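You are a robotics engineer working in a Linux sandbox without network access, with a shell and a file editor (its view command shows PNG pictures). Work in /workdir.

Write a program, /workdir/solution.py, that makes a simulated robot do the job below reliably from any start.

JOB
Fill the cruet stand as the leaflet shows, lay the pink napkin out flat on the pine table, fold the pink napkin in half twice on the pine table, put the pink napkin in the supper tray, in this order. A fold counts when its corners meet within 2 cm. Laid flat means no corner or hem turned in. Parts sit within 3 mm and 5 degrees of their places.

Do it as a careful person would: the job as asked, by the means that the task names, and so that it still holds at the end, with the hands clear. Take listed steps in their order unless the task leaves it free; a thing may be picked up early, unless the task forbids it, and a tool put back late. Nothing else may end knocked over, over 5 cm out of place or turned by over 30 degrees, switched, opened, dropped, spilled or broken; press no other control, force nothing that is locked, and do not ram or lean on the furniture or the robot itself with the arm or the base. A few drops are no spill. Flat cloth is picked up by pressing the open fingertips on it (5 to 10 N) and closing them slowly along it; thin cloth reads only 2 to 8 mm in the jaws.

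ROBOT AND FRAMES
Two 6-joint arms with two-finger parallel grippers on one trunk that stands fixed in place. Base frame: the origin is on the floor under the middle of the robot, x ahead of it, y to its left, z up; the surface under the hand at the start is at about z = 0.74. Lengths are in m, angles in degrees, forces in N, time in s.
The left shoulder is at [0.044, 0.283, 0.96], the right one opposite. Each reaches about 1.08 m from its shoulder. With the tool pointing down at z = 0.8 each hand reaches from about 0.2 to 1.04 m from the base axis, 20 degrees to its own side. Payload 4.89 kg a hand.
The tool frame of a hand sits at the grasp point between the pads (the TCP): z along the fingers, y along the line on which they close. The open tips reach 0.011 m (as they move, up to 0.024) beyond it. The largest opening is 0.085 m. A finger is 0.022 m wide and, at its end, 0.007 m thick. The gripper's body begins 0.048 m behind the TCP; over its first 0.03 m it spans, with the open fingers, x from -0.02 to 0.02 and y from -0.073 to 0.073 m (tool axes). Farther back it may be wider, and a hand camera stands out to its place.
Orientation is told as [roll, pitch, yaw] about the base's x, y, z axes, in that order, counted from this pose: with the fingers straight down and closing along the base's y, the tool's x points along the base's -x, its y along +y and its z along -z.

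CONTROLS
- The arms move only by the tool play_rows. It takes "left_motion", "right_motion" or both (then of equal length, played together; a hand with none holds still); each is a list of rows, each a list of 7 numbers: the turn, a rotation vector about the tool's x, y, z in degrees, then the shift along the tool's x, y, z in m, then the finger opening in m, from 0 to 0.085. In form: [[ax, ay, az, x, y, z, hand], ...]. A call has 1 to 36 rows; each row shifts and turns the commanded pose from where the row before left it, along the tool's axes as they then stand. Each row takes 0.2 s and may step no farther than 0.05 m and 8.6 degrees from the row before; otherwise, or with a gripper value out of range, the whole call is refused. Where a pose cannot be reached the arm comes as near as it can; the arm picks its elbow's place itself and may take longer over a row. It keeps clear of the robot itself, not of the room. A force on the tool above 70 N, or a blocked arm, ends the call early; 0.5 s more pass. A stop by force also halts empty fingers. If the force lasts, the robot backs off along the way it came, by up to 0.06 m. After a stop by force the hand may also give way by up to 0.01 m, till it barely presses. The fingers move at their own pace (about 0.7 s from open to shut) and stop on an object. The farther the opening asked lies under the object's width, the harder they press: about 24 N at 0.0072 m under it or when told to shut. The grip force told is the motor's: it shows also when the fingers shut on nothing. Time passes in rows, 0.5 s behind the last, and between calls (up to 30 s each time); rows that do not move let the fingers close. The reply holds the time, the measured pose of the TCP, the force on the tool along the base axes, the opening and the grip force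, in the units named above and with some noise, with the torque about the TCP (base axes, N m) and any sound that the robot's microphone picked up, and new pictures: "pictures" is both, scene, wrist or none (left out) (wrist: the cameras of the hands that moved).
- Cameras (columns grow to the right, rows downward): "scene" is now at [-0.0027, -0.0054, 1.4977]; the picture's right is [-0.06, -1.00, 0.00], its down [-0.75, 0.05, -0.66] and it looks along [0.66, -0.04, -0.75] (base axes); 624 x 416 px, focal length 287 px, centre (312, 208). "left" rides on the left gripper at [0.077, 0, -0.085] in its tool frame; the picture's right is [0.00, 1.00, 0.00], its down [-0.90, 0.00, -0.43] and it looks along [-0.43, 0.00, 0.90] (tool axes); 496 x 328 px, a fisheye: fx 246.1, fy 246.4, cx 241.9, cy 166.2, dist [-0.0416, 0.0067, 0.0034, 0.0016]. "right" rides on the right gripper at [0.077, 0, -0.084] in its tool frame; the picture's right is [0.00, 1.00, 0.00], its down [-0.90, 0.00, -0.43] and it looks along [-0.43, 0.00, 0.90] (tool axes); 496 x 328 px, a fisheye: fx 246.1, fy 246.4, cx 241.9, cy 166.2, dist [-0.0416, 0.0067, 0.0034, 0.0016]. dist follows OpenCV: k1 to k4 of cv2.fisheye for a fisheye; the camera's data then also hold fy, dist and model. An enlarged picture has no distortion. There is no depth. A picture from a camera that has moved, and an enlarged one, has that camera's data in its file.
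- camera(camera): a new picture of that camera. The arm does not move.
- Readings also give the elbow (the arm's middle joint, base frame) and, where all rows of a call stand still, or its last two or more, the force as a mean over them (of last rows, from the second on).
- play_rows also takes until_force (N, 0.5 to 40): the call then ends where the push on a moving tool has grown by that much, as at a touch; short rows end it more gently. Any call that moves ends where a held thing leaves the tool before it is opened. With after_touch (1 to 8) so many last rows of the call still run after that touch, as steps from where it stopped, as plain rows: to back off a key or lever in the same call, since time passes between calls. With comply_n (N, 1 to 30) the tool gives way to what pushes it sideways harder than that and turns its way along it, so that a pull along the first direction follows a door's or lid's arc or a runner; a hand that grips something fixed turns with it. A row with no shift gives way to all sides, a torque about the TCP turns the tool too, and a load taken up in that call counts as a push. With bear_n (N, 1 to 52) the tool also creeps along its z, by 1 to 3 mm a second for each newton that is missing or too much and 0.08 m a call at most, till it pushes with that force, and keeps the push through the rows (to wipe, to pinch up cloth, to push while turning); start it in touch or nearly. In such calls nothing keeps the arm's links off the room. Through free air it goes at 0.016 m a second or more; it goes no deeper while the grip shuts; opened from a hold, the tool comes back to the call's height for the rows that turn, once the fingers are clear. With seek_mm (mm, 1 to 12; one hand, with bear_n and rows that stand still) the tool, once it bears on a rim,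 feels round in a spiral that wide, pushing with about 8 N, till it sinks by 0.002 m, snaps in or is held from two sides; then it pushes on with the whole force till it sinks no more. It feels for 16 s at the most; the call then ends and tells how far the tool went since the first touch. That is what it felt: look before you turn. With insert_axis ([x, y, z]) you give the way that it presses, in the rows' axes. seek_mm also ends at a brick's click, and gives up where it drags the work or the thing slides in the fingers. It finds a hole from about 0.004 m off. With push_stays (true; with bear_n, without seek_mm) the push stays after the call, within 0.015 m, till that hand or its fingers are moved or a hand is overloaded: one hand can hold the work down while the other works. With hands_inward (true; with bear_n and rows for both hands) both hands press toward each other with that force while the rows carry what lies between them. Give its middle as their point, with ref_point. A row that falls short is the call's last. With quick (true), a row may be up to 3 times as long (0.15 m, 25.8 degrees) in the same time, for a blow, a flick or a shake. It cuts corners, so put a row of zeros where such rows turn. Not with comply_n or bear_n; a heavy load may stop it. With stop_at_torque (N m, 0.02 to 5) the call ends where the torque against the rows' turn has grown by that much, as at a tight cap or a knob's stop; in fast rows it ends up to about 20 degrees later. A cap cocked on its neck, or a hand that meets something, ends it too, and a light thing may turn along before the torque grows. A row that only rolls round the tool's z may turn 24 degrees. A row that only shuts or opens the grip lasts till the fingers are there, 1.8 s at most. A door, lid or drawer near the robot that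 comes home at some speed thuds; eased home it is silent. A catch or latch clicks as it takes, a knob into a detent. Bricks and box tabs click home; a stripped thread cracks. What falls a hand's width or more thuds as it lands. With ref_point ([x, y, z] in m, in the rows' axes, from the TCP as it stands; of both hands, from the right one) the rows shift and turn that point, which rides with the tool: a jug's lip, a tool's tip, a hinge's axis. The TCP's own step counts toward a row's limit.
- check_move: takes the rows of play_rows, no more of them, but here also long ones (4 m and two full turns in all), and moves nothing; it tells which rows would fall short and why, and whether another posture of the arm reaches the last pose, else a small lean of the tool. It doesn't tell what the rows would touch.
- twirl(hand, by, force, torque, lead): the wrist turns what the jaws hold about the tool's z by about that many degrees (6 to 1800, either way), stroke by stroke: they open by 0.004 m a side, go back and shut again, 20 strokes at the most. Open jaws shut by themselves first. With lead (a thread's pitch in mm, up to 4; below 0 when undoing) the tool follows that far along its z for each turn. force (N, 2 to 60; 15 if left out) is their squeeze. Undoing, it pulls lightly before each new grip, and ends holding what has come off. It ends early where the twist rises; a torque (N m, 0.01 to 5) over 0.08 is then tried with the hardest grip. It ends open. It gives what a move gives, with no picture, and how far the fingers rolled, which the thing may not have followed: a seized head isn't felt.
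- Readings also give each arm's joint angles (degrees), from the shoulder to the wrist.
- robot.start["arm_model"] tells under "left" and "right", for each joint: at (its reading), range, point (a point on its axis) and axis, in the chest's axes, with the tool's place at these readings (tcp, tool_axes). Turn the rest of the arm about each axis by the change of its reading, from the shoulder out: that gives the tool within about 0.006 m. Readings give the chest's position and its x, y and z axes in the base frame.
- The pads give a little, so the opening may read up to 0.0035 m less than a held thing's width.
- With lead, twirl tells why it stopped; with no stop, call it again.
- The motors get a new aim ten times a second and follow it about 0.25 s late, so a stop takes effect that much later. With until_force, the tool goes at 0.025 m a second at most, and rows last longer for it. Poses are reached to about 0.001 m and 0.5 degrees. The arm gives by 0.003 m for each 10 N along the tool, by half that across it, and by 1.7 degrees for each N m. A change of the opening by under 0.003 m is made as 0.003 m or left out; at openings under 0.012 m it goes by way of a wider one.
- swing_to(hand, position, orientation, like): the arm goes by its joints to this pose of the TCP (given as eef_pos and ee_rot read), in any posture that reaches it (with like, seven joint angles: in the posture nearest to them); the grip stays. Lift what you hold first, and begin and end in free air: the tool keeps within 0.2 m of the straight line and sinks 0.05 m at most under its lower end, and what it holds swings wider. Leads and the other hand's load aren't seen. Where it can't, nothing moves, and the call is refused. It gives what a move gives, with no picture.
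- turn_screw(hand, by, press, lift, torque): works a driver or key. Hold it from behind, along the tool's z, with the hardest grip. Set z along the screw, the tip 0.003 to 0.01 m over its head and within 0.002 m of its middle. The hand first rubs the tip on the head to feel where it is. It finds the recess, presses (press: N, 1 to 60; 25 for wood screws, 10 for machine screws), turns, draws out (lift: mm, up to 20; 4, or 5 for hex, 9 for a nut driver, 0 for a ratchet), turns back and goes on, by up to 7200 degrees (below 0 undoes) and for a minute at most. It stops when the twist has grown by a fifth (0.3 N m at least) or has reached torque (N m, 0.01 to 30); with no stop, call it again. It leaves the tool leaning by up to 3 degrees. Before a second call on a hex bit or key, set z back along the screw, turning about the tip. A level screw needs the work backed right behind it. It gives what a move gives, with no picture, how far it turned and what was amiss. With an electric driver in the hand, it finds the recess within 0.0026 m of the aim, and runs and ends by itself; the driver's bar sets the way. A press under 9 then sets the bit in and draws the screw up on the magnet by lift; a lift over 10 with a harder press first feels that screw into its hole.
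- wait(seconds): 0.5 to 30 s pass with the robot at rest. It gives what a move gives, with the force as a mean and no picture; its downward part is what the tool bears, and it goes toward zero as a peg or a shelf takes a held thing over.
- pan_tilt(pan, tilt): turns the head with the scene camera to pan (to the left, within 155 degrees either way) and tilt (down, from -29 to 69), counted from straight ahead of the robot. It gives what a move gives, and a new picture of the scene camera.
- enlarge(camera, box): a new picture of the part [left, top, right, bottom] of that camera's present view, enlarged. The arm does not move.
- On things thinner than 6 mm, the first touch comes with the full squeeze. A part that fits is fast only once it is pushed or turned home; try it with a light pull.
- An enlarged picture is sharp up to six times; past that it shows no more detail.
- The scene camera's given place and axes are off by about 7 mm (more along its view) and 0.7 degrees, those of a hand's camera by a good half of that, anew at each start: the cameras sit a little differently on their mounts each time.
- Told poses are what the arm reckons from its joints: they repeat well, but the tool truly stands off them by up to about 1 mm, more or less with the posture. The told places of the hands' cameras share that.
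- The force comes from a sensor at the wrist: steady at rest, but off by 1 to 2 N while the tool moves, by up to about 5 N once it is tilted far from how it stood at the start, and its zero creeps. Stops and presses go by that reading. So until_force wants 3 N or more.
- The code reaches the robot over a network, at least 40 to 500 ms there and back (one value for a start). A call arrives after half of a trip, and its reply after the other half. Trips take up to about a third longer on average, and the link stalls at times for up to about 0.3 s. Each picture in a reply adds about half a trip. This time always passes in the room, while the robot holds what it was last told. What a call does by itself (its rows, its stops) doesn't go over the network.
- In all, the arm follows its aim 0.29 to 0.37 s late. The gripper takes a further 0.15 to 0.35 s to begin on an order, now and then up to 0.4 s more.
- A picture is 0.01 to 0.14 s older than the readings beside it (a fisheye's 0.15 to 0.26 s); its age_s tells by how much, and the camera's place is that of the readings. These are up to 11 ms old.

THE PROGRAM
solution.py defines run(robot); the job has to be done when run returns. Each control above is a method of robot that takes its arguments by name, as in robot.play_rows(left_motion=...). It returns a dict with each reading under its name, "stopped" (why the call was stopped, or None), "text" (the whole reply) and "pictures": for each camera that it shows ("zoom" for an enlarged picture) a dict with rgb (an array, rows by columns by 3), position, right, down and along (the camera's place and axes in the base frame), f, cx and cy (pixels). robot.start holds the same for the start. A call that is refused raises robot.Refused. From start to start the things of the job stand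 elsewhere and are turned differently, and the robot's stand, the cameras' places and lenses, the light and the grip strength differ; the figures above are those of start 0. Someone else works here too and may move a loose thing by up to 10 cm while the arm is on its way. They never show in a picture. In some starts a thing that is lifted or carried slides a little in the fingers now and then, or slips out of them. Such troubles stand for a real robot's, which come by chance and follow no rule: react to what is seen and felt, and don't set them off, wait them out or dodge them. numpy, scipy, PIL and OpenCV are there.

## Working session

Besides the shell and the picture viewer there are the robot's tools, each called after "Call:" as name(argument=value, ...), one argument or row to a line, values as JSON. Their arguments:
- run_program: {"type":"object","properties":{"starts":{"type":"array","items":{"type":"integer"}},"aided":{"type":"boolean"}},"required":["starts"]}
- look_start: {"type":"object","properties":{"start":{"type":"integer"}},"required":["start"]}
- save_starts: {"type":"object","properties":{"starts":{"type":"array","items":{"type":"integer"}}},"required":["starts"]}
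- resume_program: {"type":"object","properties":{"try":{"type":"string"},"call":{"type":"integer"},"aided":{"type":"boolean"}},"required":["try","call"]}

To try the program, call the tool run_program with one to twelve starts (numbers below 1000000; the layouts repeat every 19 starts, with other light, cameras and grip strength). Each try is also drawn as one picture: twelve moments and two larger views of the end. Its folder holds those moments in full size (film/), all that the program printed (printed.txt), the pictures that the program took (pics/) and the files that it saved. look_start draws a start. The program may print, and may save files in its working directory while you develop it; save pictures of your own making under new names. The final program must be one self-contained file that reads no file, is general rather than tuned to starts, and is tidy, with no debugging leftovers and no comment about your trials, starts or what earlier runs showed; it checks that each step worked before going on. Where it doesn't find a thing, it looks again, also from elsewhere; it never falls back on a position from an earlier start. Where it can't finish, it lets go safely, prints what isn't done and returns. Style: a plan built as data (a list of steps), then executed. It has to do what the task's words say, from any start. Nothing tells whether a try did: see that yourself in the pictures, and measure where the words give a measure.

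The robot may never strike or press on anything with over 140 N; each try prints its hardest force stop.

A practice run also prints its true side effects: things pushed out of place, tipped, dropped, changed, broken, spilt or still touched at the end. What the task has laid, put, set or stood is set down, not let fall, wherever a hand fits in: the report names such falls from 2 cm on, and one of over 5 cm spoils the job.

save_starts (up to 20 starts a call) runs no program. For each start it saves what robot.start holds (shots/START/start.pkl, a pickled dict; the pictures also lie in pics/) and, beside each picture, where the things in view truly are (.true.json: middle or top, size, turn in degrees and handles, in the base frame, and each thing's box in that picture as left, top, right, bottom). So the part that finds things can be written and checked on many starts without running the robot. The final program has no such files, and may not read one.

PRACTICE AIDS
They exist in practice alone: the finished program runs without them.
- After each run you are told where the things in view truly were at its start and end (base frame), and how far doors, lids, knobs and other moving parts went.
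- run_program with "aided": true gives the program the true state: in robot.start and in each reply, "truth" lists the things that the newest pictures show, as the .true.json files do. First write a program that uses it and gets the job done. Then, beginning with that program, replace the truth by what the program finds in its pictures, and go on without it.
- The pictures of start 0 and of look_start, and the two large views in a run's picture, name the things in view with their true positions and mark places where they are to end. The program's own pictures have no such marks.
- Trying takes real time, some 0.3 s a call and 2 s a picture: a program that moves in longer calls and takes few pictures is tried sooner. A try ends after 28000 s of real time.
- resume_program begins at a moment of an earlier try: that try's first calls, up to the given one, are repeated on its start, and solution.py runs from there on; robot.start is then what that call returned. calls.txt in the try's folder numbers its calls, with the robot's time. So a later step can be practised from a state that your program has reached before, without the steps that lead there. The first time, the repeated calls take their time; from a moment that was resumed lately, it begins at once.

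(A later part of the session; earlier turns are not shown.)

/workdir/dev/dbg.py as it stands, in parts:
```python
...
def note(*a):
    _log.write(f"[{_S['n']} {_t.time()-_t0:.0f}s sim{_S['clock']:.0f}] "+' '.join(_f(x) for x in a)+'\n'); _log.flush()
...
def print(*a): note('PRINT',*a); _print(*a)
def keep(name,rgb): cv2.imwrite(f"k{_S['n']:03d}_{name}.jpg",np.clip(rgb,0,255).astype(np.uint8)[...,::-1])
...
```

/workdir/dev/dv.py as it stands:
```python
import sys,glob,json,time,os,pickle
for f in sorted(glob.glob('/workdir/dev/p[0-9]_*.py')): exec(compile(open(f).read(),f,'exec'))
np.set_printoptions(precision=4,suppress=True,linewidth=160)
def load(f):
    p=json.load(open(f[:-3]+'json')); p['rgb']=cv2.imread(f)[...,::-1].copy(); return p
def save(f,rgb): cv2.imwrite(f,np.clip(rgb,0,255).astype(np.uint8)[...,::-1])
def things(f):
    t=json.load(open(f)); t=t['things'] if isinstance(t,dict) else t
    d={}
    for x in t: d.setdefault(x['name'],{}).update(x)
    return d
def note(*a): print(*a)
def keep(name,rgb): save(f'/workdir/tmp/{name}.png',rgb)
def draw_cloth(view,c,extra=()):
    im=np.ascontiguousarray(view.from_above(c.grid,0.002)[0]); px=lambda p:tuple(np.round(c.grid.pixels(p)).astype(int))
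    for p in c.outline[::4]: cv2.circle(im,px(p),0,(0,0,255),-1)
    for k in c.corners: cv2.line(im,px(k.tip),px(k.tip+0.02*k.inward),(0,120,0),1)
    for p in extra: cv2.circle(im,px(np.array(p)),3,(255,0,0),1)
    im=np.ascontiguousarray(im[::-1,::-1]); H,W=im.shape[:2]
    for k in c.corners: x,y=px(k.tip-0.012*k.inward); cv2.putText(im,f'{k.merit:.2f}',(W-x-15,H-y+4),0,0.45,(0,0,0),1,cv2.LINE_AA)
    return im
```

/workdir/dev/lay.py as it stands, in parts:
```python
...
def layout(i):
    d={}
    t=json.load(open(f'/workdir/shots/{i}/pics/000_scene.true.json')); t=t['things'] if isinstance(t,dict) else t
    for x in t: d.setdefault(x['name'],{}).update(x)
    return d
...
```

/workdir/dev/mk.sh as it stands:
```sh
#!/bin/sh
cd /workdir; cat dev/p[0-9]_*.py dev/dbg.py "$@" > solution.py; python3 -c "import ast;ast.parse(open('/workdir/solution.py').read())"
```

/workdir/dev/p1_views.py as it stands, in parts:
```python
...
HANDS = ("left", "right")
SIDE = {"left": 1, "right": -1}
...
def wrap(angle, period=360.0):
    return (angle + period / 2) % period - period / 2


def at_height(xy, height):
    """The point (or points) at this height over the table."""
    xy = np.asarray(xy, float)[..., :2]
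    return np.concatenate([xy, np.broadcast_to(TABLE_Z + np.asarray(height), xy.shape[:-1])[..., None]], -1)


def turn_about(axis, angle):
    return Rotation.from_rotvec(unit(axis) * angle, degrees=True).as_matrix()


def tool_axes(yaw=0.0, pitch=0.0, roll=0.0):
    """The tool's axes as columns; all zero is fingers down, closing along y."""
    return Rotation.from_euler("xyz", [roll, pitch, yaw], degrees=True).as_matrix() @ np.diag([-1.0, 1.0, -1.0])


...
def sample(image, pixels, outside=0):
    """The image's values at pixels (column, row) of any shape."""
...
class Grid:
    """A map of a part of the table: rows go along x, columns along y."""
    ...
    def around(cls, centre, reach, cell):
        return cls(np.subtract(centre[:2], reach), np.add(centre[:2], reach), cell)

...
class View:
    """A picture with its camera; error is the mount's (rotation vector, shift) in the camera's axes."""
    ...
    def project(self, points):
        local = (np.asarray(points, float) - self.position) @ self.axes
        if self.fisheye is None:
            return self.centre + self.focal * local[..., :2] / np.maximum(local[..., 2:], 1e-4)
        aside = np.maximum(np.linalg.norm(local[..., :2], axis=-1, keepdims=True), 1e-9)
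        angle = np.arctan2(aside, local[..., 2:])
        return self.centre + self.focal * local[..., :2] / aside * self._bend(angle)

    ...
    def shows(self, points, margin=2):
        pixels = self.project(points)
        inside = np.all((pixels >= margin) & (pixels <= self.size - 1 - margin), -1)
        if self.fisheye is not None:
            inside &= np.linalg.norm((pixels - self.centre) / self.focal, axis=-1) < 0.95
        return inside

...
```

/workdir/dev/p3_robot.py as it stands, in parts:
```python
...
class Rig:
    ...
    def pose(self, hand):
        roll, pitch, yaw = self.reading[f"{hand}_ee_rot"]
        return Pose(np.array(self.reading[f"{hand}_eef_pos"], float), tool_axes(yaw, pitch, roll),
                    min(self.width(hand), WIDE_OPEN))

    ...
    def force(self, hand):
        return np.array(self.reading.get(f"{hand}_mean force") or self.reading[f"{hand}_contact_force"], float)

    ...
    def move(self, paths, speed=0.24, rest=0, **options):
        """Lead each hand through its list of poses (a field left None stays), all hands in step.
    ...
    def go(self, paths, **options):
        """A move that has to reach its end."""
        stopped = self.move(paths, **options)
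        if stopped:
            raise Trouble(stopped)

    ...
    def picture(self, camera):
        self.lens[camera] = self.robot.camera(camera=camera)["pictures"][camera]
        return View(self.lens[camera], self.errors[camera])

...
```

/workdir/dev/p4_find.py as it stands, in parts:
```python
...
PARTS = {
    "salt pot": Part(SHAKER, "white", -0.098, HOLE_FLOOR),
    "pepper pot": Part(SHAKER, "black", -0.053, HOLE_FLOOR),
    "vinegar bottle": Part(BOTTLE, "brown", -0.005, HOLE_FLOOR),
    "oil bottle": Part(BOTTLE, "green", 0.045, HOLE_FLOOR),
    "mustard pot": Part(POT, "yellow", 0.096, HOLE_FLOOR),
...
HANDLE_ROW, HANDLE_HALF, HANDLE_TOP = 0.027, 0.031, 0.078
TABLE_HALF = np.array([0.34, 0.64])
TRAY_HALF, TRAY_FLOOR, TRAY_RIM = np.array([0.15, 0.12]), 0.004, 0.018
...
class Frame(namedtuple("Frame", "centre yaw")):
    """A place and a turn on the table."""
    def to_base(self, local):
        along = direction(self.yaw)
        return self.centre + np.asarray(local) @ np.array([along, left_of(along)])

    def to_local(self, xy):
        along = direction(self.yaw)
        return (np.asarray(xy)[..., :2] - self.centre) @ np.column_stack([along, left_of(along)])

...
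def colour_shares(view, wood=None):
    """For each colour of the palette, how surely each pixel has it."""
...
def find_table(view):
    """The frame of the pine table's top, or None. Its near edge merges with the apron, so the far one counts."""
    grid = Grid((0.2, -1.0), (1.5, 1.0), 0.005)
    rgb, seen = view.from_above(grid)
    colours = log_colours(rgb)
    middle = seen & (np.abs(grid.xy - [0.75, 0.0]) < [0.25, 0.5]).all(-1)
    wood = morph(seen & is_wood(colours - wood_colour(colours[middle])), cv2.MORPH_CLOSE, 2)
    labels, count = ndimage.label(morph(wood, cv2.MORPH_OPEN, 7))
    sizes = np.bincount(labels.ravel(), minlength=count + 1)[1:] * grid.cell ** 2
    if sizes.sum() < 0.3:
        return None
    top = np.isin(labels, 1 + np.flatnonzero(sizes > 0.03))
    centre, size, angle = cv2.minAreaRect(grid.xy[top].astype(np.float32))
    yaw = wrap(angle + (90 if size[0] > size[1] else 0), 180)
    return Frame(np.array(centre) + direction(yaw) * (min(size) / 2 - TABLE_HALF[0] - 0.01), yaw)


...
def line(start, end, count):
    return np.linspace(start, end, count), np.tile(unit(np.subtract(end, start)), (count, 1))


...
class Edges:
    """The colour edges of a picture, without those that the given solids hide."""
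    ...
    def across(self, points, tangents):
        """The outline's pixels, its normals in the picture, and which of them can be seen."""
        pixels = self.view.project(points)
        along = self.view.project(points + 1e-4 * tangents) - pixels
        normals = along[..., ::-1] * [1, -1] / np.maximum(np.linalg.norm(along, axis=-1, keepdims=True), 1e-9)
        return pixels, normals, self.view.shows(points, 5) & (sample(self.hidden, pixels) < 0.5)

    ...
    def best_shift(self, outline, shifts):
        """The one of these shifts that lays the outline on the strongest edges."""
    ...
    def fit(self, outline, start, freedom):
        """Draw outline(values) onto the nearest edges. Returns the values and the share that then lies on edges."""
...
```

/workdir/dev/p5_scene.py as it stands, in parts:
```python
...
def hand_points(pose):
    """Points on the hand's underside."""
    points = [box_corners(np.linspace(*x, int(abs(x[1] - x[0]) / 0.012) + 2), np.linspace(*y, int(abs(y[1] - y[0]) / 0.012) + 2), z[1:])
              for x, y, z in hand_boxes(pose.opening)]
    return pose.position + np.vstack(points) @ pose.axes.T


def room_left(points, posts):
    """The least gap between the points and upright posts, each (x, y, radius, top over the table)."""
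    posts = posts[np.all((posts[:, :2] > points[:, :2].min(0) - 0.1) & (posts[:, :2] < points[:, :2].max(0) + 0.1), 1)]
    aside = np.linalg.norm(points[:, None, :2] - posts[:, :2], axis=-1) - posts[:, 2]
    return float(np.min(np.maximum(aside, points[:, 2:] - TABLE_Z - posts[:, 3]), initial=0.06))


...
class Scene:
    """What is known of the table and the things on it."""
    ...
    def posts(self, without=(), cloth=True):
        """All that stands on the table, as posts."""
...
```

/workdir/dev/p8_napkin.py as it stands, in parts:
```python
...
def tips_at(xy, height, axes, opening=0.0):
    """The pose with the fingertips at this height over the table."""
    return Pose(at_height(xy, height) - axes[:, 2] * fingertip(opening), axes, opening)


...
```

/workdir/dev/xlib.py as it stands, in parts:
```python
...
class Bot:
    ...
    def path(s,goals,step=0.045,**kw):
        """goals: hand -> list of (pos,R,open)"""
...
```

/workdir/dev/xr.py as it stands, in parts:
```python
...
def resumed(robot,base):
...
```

View /workdir/tmp/m.png

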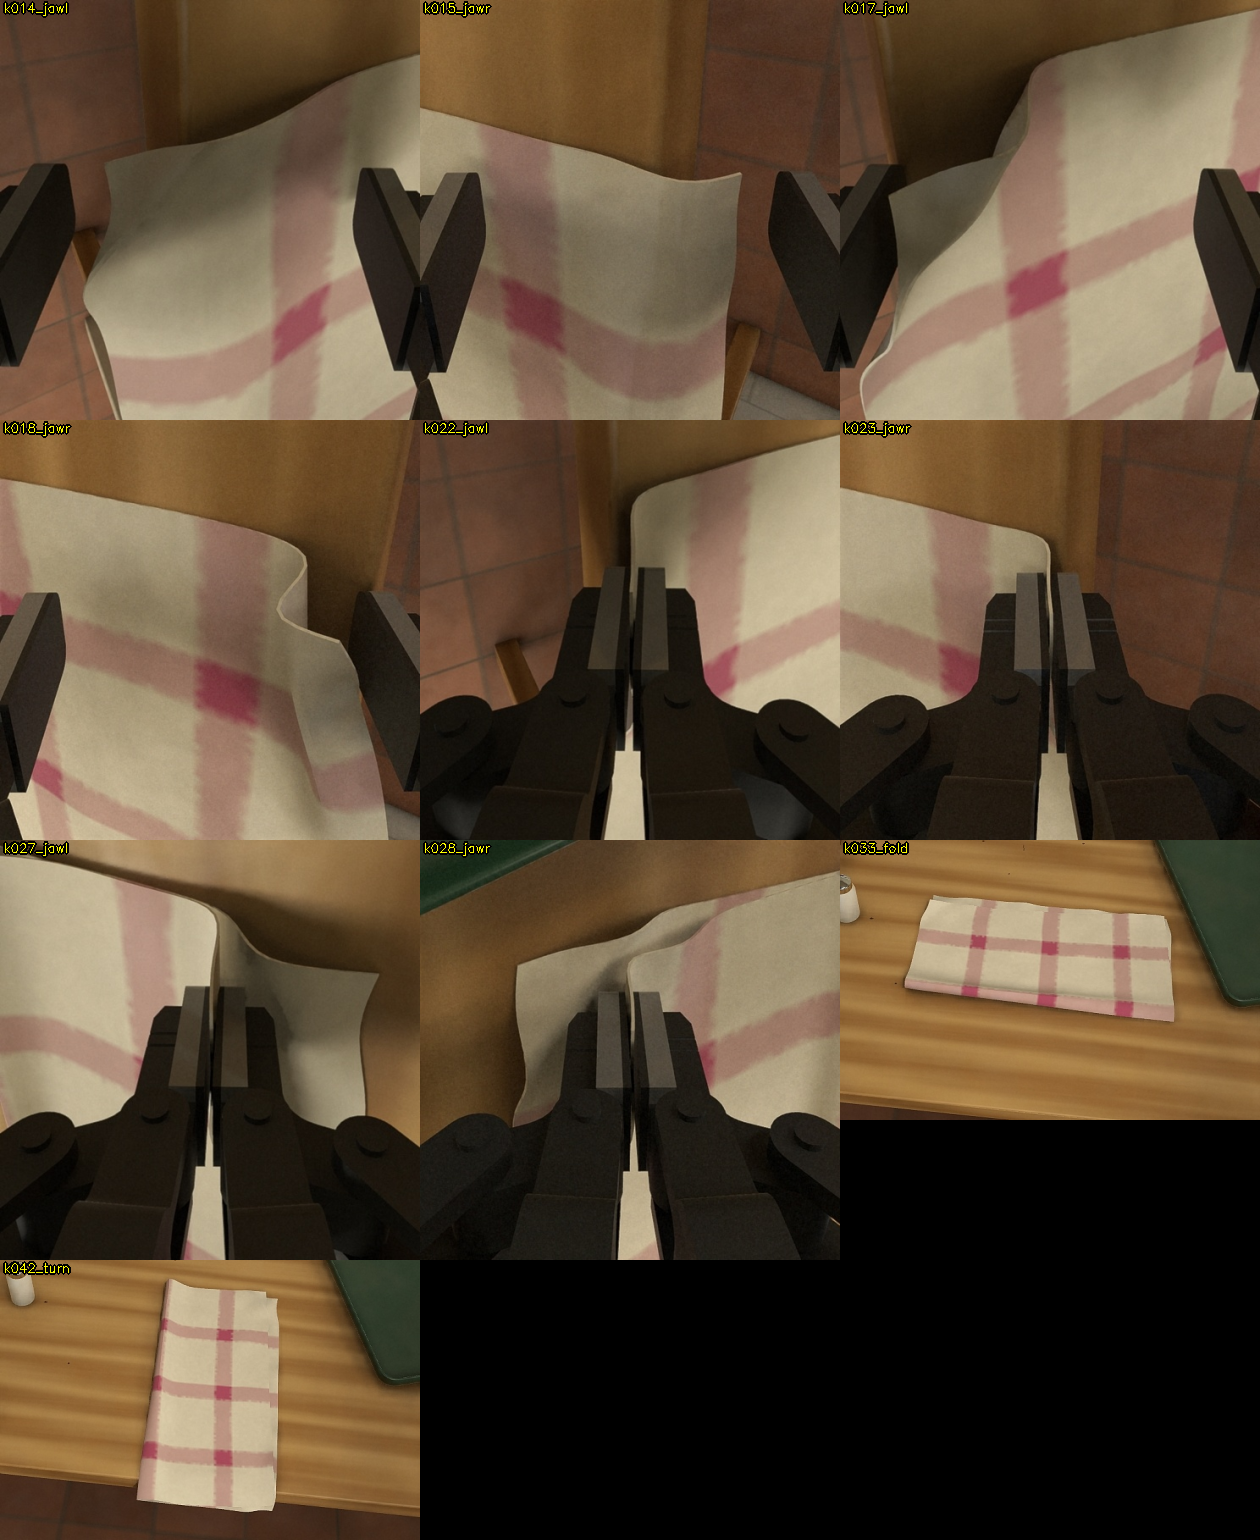

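```bash
cd /workdir; grep -h "EDGE1\|FOLD2\|TRAY" runs/03[0-6]*/log.txt | cut -c1-200; cat > dev/room.py <<'E'
exec(open('/workdir/dev/dv.py').read())
exec(open('/workdir/dev/lay.py').read().split("if __name__")[0].split('\n',1)[1])
class R: pass
def mk(i):
    d=layout(i); s=Scene(None); T=d['pine table']; s.table=Frame(np.array(T['top'][:2]),0.0)
    t=d['supper tray']; s.tray=Frame(np.array(t.get('centre',t.get('top'))[:2]),t['yaw']+90)
    k=d['cruet stand']; s.stand=Frame(np.array(k['centre'][:2]),k['yaw']+180); s.seated=list(PARTS); return s,T['top'][0]-0.34
def ax(h,lean,cam=1): return turn_about([0,1,0],lean)@tool_axes(-90*SIDE[h]*cam)
for i in range(19):
    s,xe=mk(i); posts=s.posts(); out=[]
    sq=Grid.around((0,0),0.151,0.015).xy.reshape(-1,2)
    for tipx,lean,z in ((None,0,0),(0.28,30,0.015),(0.28,15,0.02),(0.245,30,0.015),(0.17,30,0.015),(0.17,45,0.015)):
        best=(-1,0)
        for y in np.arange(-0.25,0.2,0.01):
            m=room_left(at_height(sq+[xe+0.153,y],0.0),posts)
            if tipx: m=min(m,*[room_left(hand_points(tips_at([xe+tipx,y+0.133*SIDE[h]],z,ax(h,lean),0.025)),posts) for h in HANDS])
            best=max(best,(round(m,3),round(-abs(y),2),round(y,2)))
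        out.append(f'{best[0]*1000:4.0f}@{best[-1]:5.2f}')
    print(i,round(xe,2),round(wrap(s.stand.yaw)),' '.join(out))
E
python3 dev/room.py
```

```text
[21 122s sim261] EDGE1 gaps 01 02 03 12 13 23 [307, 312, 9, 7, 299, 303] top 0.754 open 0.5 [[333, 174, -3], [342, -133, 8], [340, -137, 14], [337, 166, -1]]
[25 147s sim267] EDGE1 gaps 01 02 03 12 13 23 [312, 314, 9, 12, 303, 305] top 0.764 open 0.49 [[637, 45, 1], [327, 13, -3], [324, 21, 5], [628, 43, 2]]
[27 225s sim294] FOLD2 gaps 01 02 03 12 13 23 [12, 21, 8, 12, 18, 27] top 0.758 open 0.27 [[628, 46, 1], [639, 48, 4], [645, 58, 1], [621, 46, 5]]
[23 92s sim293] FOLD2 gaps 01 02 03 12 13 23 [5, 16, 9, 14, 9, 22] top 0.766 open 0.27 [[634, 44, 1], [635, 46, 5], [646, 54, 1], [626, 45, 4]]
[33 251s sim339] TRAY gaps 01 02 03 12 13 23 [8, 7, 7, 12, 7, 14] top 0.776 open 0.26 [[689, -213, 5], [694, -218, 9], [693, -207, 5], [687, -219, 7]]
[25 88s sim322] TRAY gaps 01 02 03 12 13 23 [18, 6, 8, 24, 11, 13] top 0.771 open 0.26 [[654, -204, 5], [658, -221, 11], [656, -198, 6], [654, -211, 9]]
0 0.46 -82   10@-0.06   -4@ 0.15    0@-0.06   -2@-0.08   10@-0.06    7@-0.05
1 0.46 107   60@ 0.00   60@ 0.00   60@ 0.00   60@ 0.00   60@ 0.00   60@ 0.04
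2 0.36 -91   60@ 0.04   31@ 0.03   48@ 0.03   41@ 0.03   60@ 0.06   46@ 0.05
3 0.46 141   29@-0.04   19@-0.03   26@-0.04    8@-0.02   16@-0.05   15@-0.05
4 0.41 71   40@ 0.09    8@ 0.06   28@ 0.08   22@ 0.07   40@ 0.09   27@ 0.08
5 0.36 77   48@-0.11   13@-0.15   28@-0.10   21@-0.14   48@-0.11   34@-0.12
6 0.41 3   60@ 0.10   60@ 0.10   60@ 0.10   60@ 0.11   60@ 0.11   60@ 0.16
7 0.51 102   60@-0.03   41@-0.08   49@-0.07   53@-0.07   60@-0.03   46@-0.02
8 0.46 -92   54@ 0.00   18@-0.05   28@-0.04   29@ 0.18   54@ 0.00   51@ 0.19
9 0.46 -109    3@-0.03   -4@-0.06    3@-0.03    3@-0.03    3@-0.03    3@-0.03
10 0.41 87   31@ 0.00   -1@ 0.17   17@ 0.15   17@ 0.14   31@ 0.00   31@ 0.15
11 0.46 -169   60@ 0.02   60@ 0.02   60@ 0.02   60@ 0.02   60@ 0.02   60@ 0.07
12 0.46 93   60@ 0.08   19@ 0.04   36@ 0.05   43@ 0.06   60@ 0.10   47@ 0.15
13 0.41 -148   60@ 0.00   60@ 0.00   60@ 0.00   60@ 0.00   60@ 0.00   46@-0.01
14 0.46 83   60@ 0.02   56@ 0.01   56@ 0.01   60@ 0.02   60@ 0.02   53@ 0.07
15 0.51 -115   19@-0.07   18@-0.07   18@-0.07   13@-0.07   19@-0.07   19@-0.07
16 0.41 -160   -4@-0.14   -4@-0.14   -4@-0.14   -4@-0.14   -4@-0.15   -4@-0.15
17 0.41 -102    1@-0.07   -5@-0.06   -3@-0.06    1@-0.07    1@-0.07    1@-0.07
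18 0.51 -78   60@ 0.09   32@ 0.08   43@ 0.07   36@ 0.07   59@ 0.09   44@ 0.08
```

```bash
cd /workdir; sed -n 1,30p dev/p2_calib.py; ls runs/037_start21/pics | grep png | tr '\n' ' '; ls runs | tr '\n' ' '; ls runs/007_start1/pics | grep png | head -20 | tr '\n' ' '
cat > dev/e5.py <<'E'
exec(open('/workdir/dev/dv.py').read())
import pickle
for r in sorted(glob.glob('/workdir/runs/007_*'))+sorted(glob.glob('/workdir/runs/015_*')):
    st=pickle.load(open(r+'/state.pkl','rb')); table=Frame(*st['table']); n=int(r.split('start')[-1])%19
    T=things(f'/workdir/shots/{n}/pics/000_scene.true.json')['pine table']; xe=T['top'][0]-0.34; out=[]
    fs=[f for f in sorted(glob.glob(r+'/pics/*.png')) if ('left' in f or 'right' in f) and not os.path.basename(f).startswith('000')][:8]
    for f in fs:
        h='left' if 'left' in f else 'right'; v=View(load(f),st['errors'][h]); e=Edges(v)
        b=table.to_local(v.position)[1]
        def outline(val): 
            F=Frame(table.to_base([val[0]-0.34,b]),table.yaw+val[1]); return line(at_height(F.to_base([0,-0.15]),0),at_height(F.to_base([0,0.15]),0),60)
        seen=e.across(*outline([0,0]))[2].mean()
        if seen<0.4: continue
        s=e.best_shift(outline([0,0]),np.outer(np.arange(-0.025,0.025,0.001),[1,0,0]))
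        val,sup=e.fit(outline,[s[0],0],np.array([0.005,2.0])); p=outline(val)[0].mean(0)
        out.append(f'{h[0]}{seen:.1f}:{(p[0]-xe)*1000:.1f},{table.yaw+val[1]:.1f},{sup:.2f}')
    print(r[-11:],f'{(table.centre[0]-0.34-xe)*1000:.0f} {table.yaw:.1f}',' '.join(out))
E
python3 dev/e5.py
```

```text
# ---------------------------------------------------------------- colours and camera mounts

def log_colours(rgb):
    """Per pixel: brightness, redness and blueness, as logarithms, so that a colour cast only shifts them."""
    logs = np.log(np.asarray(rgb, np.float32) + 6.0)
    return np.stack([logs[..., 1], logs[..., 0] - logs[..., 1], logs[..., 2] - logs[..., 1]], -1)


def wood_colour(colours):
    """The commonest warm colour among these, which is the pine table's."""
    colours = colours.reshape(-1, 3)
    warm = colours[(colours[:, 1] > 0.1) & (colours[:, 2] < -0.35) & (colours[:, 0] > 3.6)]
    if len(warm) < 50:
        return np.median(colours, 0)
    colour = np.median(warm, 0)
    for _ in range(3):
        colour = np.median(warm[np.argsort(np.linalg.norm((warm - colour) * [0.3, 1, 1], axis=1))[:len(warm) // 2]], 0)
    return colour.astype(np.float32)


def is_wood(tint):
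    """tint: log colours less the table's."""
    return (np.abs(tint[..., 0]) < 0.5) & (np.abs(tint[..., 1] + 0.2 * tint[..., 0]) < 0.11) & (np.abs(tint[..., 2]) < 0.2)


def blur_within(image, mask, sigma):
    weight = mask.astype(np.float32)
    return cv2.GaussianBlur(image * weight, (0, 0), sigma) / np.maximum(cv2.GaussianBlur(weight, (0, 0), sigma), 1e-3)
149_zoom.png 151_scene.png 152_left.png 153_right.png 154_zoom.png 161_zoom.png 164_zoom.png 165_zoom.png 167_zoom.png 168_zoom.png 171_zoom.png 172_zoom.png 173_zoom.png 174_zoom.png 177_zoom.png 178_zoom.png 179_zoom.png 183_zoom.png 184_zoom.png 193_zoom.png 194_zoom.png 002_start0 003_start0 004_start0 004_start1 004_start10 004_start11 004_start2 004_start3 004_start4 004_start5 004_start6 004_start7 004_start8 004_start9 005_start12 005_start14 005_start17 005_start18 005_start2 005_start3 006_start1 006_start10 006_start16 006_start6 006_start7 006_start8 007_start0 007_start1 007_start6 008_start101 008_start25 008_start44 008_start6 008_start63 008_start82 009_start11 009_start14 009_start18 009_start2 009_start4 009_start6 010_start11 011_start11 012_start11 013_start11 014_start11 015_start2 015_start21 015_start40 015_start59 015_start78 015_start97 016_start2 016_start21 016_start40 016_start59 016_start78 016_start97 017_start21 018_start21 019_start21 020_start21 021_start21 022_start21 023_start21 024_start21 025_start21 026_start21 027_start21 028_start21 029_start21 030_start21 031_start21 032_start21 033_start21 034_start21 035_start21 036_start21 037_start21 000_left.png 000_right.png 000_scene.png 003_scene.png 006_left.png 007_right.png 011_left.png 012_right.png 016_left.png 017_right.png 020_left.png 021_right.png 025_zoom.png 026_zoom.png 027_zoom.png 028_zoom.png 030_zoom.png 031_zoom.png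 035_zoom.png 042_zoom.png /007_start0 5 -0.5 l1.0:-9.9,0.0,1.00 r1.0:-8.2,0.4,1.00 l0.8:-10.1,-0.1,1.00 r0.8:-7.1,0.5,1.00 l0.8:-9.6,-0.2,1.00 r0.8:-7.8,0.2,1.00
/007_start1 -20 0.0 l1.0:-10.0,0.0,1.00 r1.0:-9.6,0.1,1.00 l0.8:-9.9,-0.1,1.00 r0.8:-9.2,0.2,1.00 l0.8:-9.7,-0.3,1.00 r0.8:-9.5,0.1,1.00
/007_start6 15 0.0 l1.0:-9.7,-0.3,1.00 r1.0:-9.0,0.1,1.00 l0.8:-9.4,-0.1,0.98 r0.8:-8.7,0.1,1.00 l0.8:-9.0,-0.4,1.00 r0.8:-9.0,0.1,1.00
/015_start2 10 0.0 l1.0:-7.0,0.0,0.00 r1.0:-10.9,-0.2,1.00 l0.8:-8.0,0.0,0.89 r0.8:-10.5,0.0,0.96 l0.8:-8.0,-0.7,0.93 r0.8:-10.3,-0.1,1.00
015_start21 -0 0.0 l1.0:-10.1,-0.0,1.00 r1.0:-8.3,0.3,1.00 l0.8:-9.8,-0.1,0.85 r0.8:-7.7,0.4,1.00 l0.8:-9.8,-0.2,0.96 r0.8:-8.5,0.2,1.00
015_start40 5 0.0 l1.0:-9.5,-0.1,1.00 r1.0:-9.8,0.1,1.00 l0.8:-9.5,-0.2,0.91 r0.8:-9.7,0.1,1.00 l0.8:-9.2,-0.2,0.94 r0.8:-9.2,0.1,1.00
015_start59 -10 0.0 l1.0:-8.9,-0.3,1.00 r1.0:-9.6,0.1,0.98 l0.8:-8.5,-0.1,0.87 r0.8:-9.2,0.3,0.96 l0.8:-8.0,-0.4,1.00 r0.8:-9.3,-0.0,1.00
015_start78 10 0.0 l1.0:-8.6,-0.4,1.00 r1.0:-9.4,-0.0,1.00 l0.8:-8.4,-0.4,0.91 r0.8:-9.2,0.3,0.98 l0.8:-7.7,-0.4,0.92 r0.8:-9.2,0.2,1.00
015_start97 -37 0.3 l1.0:-8.1,-0.3,1.00 r1.0:-9.6,0.0,1.00 l0.8:-50.6,-0.3,0.78 r0.8:-9.2,0.0,1.00 l0.8:-30.1,0.2,0.69 r0.8:-9.3,-0.1,1.00
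```

```bash
cd /workdir; cat > dev/x9.py <<'E'
def _run(robot):
    scene=resumed(robot,'015_start21'); rig=scene.rig; h='right'; A=tool_axes(0)
    rig.go({h:[tips_at([0.31,-0.3],0.08,A)]})
    for z in (-0.004,-0.015,-0.04):
        rig.go({h:[tips_at([0.325,-0.3],z,A)]},rest=1)
        s=rig.move({h:[tips_at([0.36,-0.3],z,A)]},speed=0.008,until_force=3); note('side',z,s,rig.pose(h).position[0]+0.011,rig.force(h))
        rig.go({h:[tips_at([0.325,-0.3],z,A)]})
    for x in (0.353,0.357,0.363,0.38):
        rig.go({h:[tips_at([0.325,-0.3],0.006,A),tips_at([x-0.011,-0.3],0.006,A)]},rest=1)
        s=rig.move({h:[tips_at([x-0.011,-0.3],-0.008,A)]},speed=0.005,until_force=3); note('top',x,s,rig.pose(h).position[2]-0.0245-0.74,rig.force(h))
        rig.go({h:[tips_at([x-0.011,-0.3],0.006,A)]})
    rig.go({h:[tips_at([0.68,-0.3],0.12,tool_axes(17))]},rest=2); keep('tray',rig.picture(h).rgb)
    rig.go({h:[tips_at([0.68,-0.2],0.05,tool_axes(107))]},rest=2); keep('tray',rig.picture(h).rgb)
E
sh dev/mk.sh dev/xr.py dev/xl2.py dev/x9.py
```

```text
(no output)
```

Call:
resume_program(
  try="015_start21",
  call=120,
  aided=true,
)

```text
start 21: the program ran to its end; ended at 273 s after 30 calls; force stops 0; side effects: none; picture: runs/038_start21/film.png
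truly, at the start (base frame, m): cruet stand middle [0.713, 0.416, 0.779], turned 89.0 degrees; salt pot middle [0.601, 0.253, 0.773], turned -48.0 degrees; pepper pot middle [0.54, 0.557, 0.773], turned -32.0 degrees; vinegar bottle middle [0.464, 0.532, 0.789], turned -45.0 degrees; oil bottle middle [0.41, 0.429, 0.789], turned -55.0 degrees; mustard pot middle [0.421, 0.288, 0.761], turned 2.0 degrees; mustard lid middle [0.604, 0.429, 0.753], turned -136.0 degrees; pink napkin middle [0.521, 0.106, 0.76], its own corners [[0.56, 0.167, 0.741], [0.575, 0.041, 0.743], [0.431, 0.024, 0.741], [0.403, 0.149, 0.741]], 25% lying open; pine table top [0.7, 0.08, 0.74], turned -90.0 degrees; supper tray top [0.682, -0.296, 0.744], turned -73.0 degrees
truly, at the end (base frame, m): cruet stand middle [0.713, 0.416, 0.779], turned 89.0 degrees; salt pot middle [0.601, 0.253, 0.773], turned -48.0 degrees; pepper pot middle [0.54, 0.557, 0.773], turned -32.0 degrees; vinegar bottle middle [0.464, 0.532, 0.789], turned -45.0 degrees; oil bottle middle [0.41, 0.429, 0.789], turned -55.0 degrees; mustard pot middle [0.42, 0.289, 0.761], turned 2.0 degrees; mustard lid middle [0.604, 0.429, 0.753], turned -136.0 degrees; pink napkin middle [0.619, 0.029, 0.741], its own corners [[0.727, 0.216, 0.741], [0.804, -0.076, 0.741], [0.51, -0.163, 0.746], [0.438, 0.13, 0.741]], 99% lying open; pine table top [0.7, 0.08, 0.74], turned -90.0 degrees; supper tray top [0.682, -0.296, 0.744], turned -73.0 degrees; supper tray middle [0.682, -0.296, 0.749], turned -73.0 degrees
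```

```bash
cd /workdir; grep -v "  stop" runs/038_start21/log.txt | cut -c1-200; cat > dev/e6.py <<'E'
exec(open('/workdir/dev/dv.py').read())
st=pickle.load(open('/workdir/runs/015_start21/state.pkl','rb')); ims=[]
for f in ['152_left','167_zoom','177_zoom','178_zoom','194_zoom']:
    v=View(load(f'/workdir/runs/037_start21/pics/{f}.png')); s=colour_shares(v)
    m=np.dstack([s['pink'],s['white'],s['tray']])*255
    ims.append(np.vstack([cv2.resize(v.rgb,(300,240)),cv2.resize(m,(300,240))]))
for f in sorted(glob.glob('/workdir/runs/038_start21/k*')): print(f)
t=[cv2.resize(cv2.imread(f)[...,::-1],(750,496)) for f in sorted(glob.glob('/workdir/runs/038_start21/k*'))]
save('/workdir/tmp/m.png',np.vstack([np.hstack(ims),np.hstack(t)]))
E
python3 dev/e6.py
```

```text
[0 0s sim0] cwd /workdir/runs/038_start21
[7 11s sim238] side -0.004 stopped in row 11 (right hand): the force on the tool changed by as much as was asked; the commanded pose now lies on the row's line, as far along as the tool got 0.3501 [-0
[10 16s sim243] side -0.015 stopped in row 11 (right hand): the force on the tool changed by as much as was asked; the commanded pose now lies on the row's line, as far along as the tool got 0.3502 [-
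[13 21s sim247] side -0.04 stopped in row 10 (right hand): the force on the tool changed by as much as was asked; the commanded pose now lies on the row's line, as far along as the tool got 0.3488 [ 0
[16 26s sim252] top 0.353 stopped in row 9 (right hand): the force on the tool changed by as much as was asked; the commanded pose now lies on the row's line, as far along as the tool got -0.0005 [ 0.
[19 31s sim257] top 0.357 stopped in row 9 (right hand): the force on the tool changed by as much as was asked; the commanded pose now lies on the row's line, as far along as the tool got -0.0004 [0.1
[22 36s sim262] top 0.363 stopped in row 10 (right hand): the force on the tool changed by as much as was asked; the commanded pose now lies on the row's line, as far along as the tool got -0.0004 [ 0
[25 41s sim266] top 0.38 stopped in row 9 (right hand): the force on the tool changed by as much as was asked; the commanded pose now lies on the row's line, as far along as the tool got -0.0006 [ 0.4
[30 52s sim273] END
/workdir/runs/038_start21/k028_tray.jpg
/workdir/runs/038_start21/k030_tray.jpg
```

View /workdir/tmp/m.png

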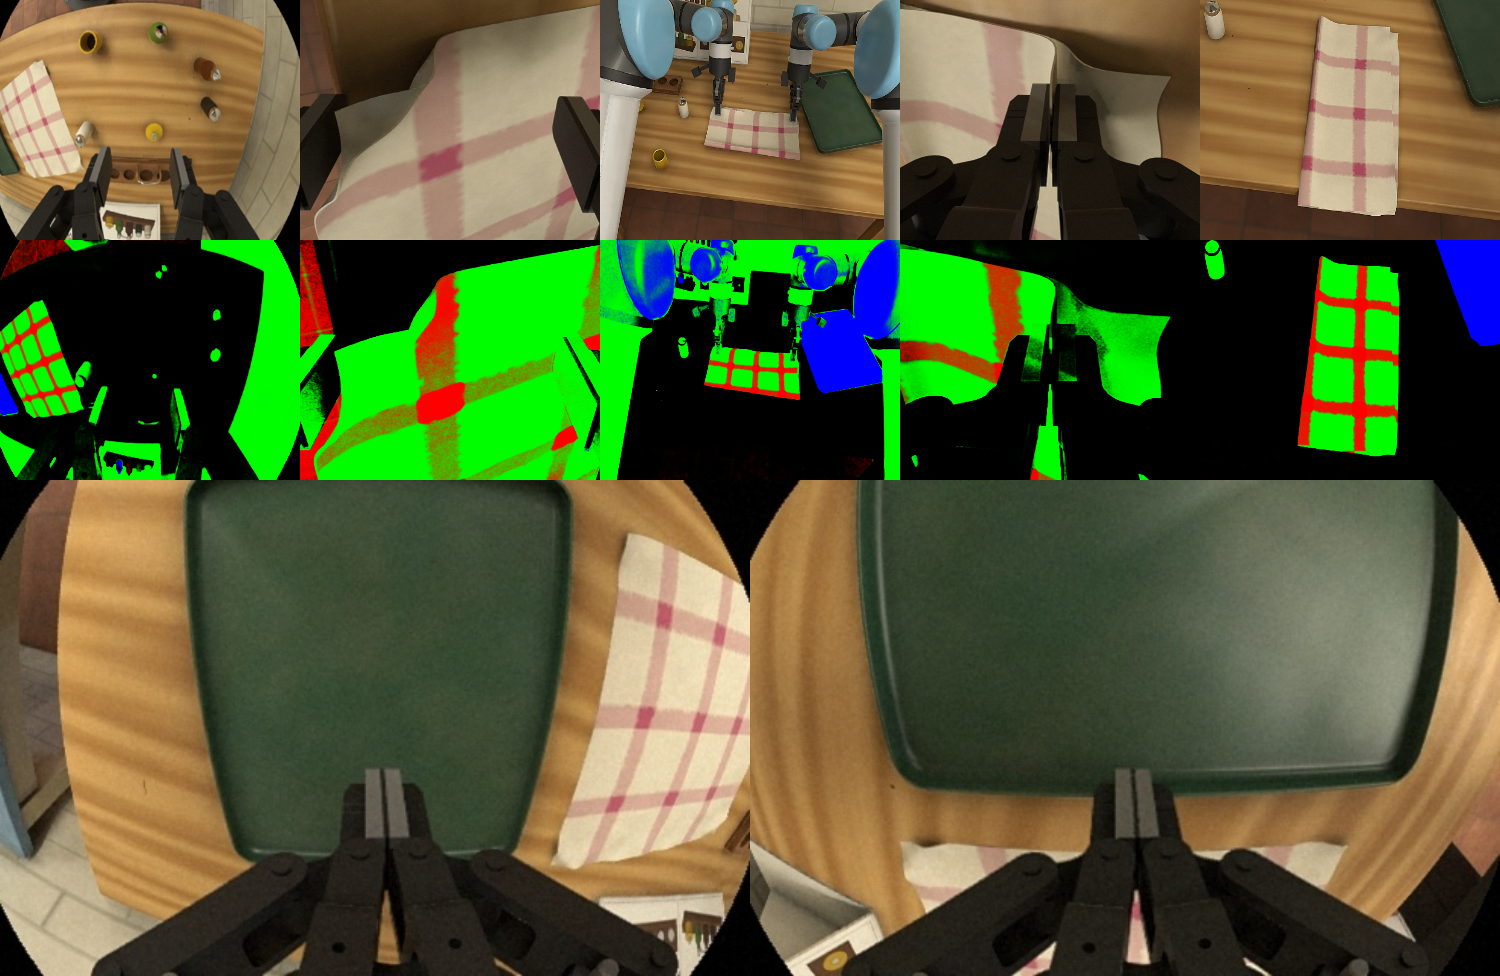

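```bash
cd /workdir; cp -r dev dev_old1; python3 - <<'E'
import re
p='dev/p4_find.py'; s=open(p).read()
s=s.replace("TABLE_HALF = np.array([0.34, 0.64])","TABLE_HALF = np.array([0.35, 0.65])")
s=s.replace("(min(size) / 2 - TABLE_HALF[0] - 0.01), yaw)","(min(size) / 2 - TABLE_HALF[0]), yaw)")
s+='''

def fit_table(views, table):
    """The table's frame, set right by its near edge as these views from over the table show it; or None."""
    strip = Grid((-0.1, -0.5), (0.1, 0.5), 0.002)
    points = at_height(table.to_base(strip.xy - [TABLE_HALF[0], 0.0]), 0.0)
    seen = np.array([view.shows(points) for view in views])
    wood = np.array([sample(colour_shares(view)["wood"], view.project(points)) for view in views])
    profile = (wood * seen).sum((0, 2)) / np.maximum(seen.sum((0, 2)), 1)
    step = np.convolve(profile, [1] * 8 + [-1] * 8, "valid").argmax() + 7.5
    rough = strip.low[0] + step * strip.cell - TABLE_HALF[0]
    marks = []
    for view in views:
        middle = table.to_local(view.position)[1]

        def outline(ends):
            return line(*at_height(table.to_base([[ends[0], middle - 0.15], [ends[1], middle + 0.15]]), 0.0), 60)

        ends, support = Edges(view).fit(outline, [rough, rough], np.full(2, 0.006))
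        if support > 0.8:
            marks.append((middle, ends.mean()))
    if len(marks) < 2 or np.ptp([middle for middle, _ in marks]) < 0.2:
        return None
    across, depth = np.transpose(marks)
    slope, edge = least_squares(lambda values: np.polyval(values, across) - depth, [0.0, rough], loss="soft_l1", f_scale=0.0005).x
    return Frame(table.to_base([edge + TABLE_HALF[0], 0.0]), table.yaw - np.degrees(slope))
'''
open(p,'w').write(s)
E
cat > dev/e5.py <<'E'
exec(open('/workdir/dev/dv.py').read())
for r in sorted(glob.glob('/workdir/runs/007_*'))+sorted(glob.glob('/workdir/runs/015_*'))+sorted(glob.glob('/workdir/runs/009_*'))+sorted(glob.glob('/workdir/runs/006_*')):
    if not os.path.exists(r+'/state.pkl'): continue
    st=pickle.load(open(r+'/state.pkl','rb')); table=Frame(*st['table']); n=int(r.split('start')[-1])%19
    T=things(f'/workdir/shots/{n}/pics/000_scene.true.json')['pine table']; xe=T['top'][0]-0.35
    fs=[f for f in sorted(glob.glob(r+'/pics/*.png')) if ('left' in f or 'right' in f) and not os.path.basename(f).startswith('000')][:8]
    t0=time.time(); t=fit_table([View(load(f),st['errors']['left' if 'left' in f else 'right']) for f in fs],table)
    print(r[-11:],f'{(table.centre[0]-0.35-xe)*1000:.0f} {table.yaw:.1f}',t and f'{(t.to_base([-0.35,0])[0]-xe)*1000:.1f} {t.yaw:.2f} y {(t.centre[1]-T["top"][1])*1000:.0f}',round(time.time()-t0,1))
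E
python3 dev/e5.py; sed -n 30,90p dev/p2_calib.py | head -5
```

```text
/007_start0 5 -0.5 1.4 0.22 y -0 1.1
/007_start1 -20 0.0 0.4 0.04 y -12 1.1
/007_start6 15 0.0 0.9 0.05 y -10 1.1
/015_start2 10 0.0 0.5 -0.27 y -20 1.1
015_start21 -0 0.0 1.1 0.18 y 5 1.1
015_start40 5 0.0 0.5 -0.02 y 10 1.1
015_start59 -10 0.0 1.0 -0.10 y 2 1.0
015_start78 10 0.0 1.2 -0.11 y 5 1.0
015_start97 -37 0.3 1.2 -0.14 y 1 1.0
009_start11 25 0.0 2.4 0.03 y 10 1.0
009_start14 -5 0.0 0.2 0.02 y -15 1.1
009_start18 -0 0.0 1.3 0.07 y -20 1.1
/009_start2 10 0.0 0.5 -0.22 y -20 1.0
/009_start4 -32 -1.0 1.3 0.09 y 33 1.1
/009_start6 15 0.0 1.2 -0.00 y -10 1.1
    return cv2.GaussianBlur(image * weight, (0, 0), sigma) / np.maximum(cv2.GaussianBlur(weight, (0, 0), sigma), 1e-3)


def align_on_grain(pictures, errors, free, grid):
    """Adjust the mount errors of the cameras in free until all pictures show the same grain on the grid.
```

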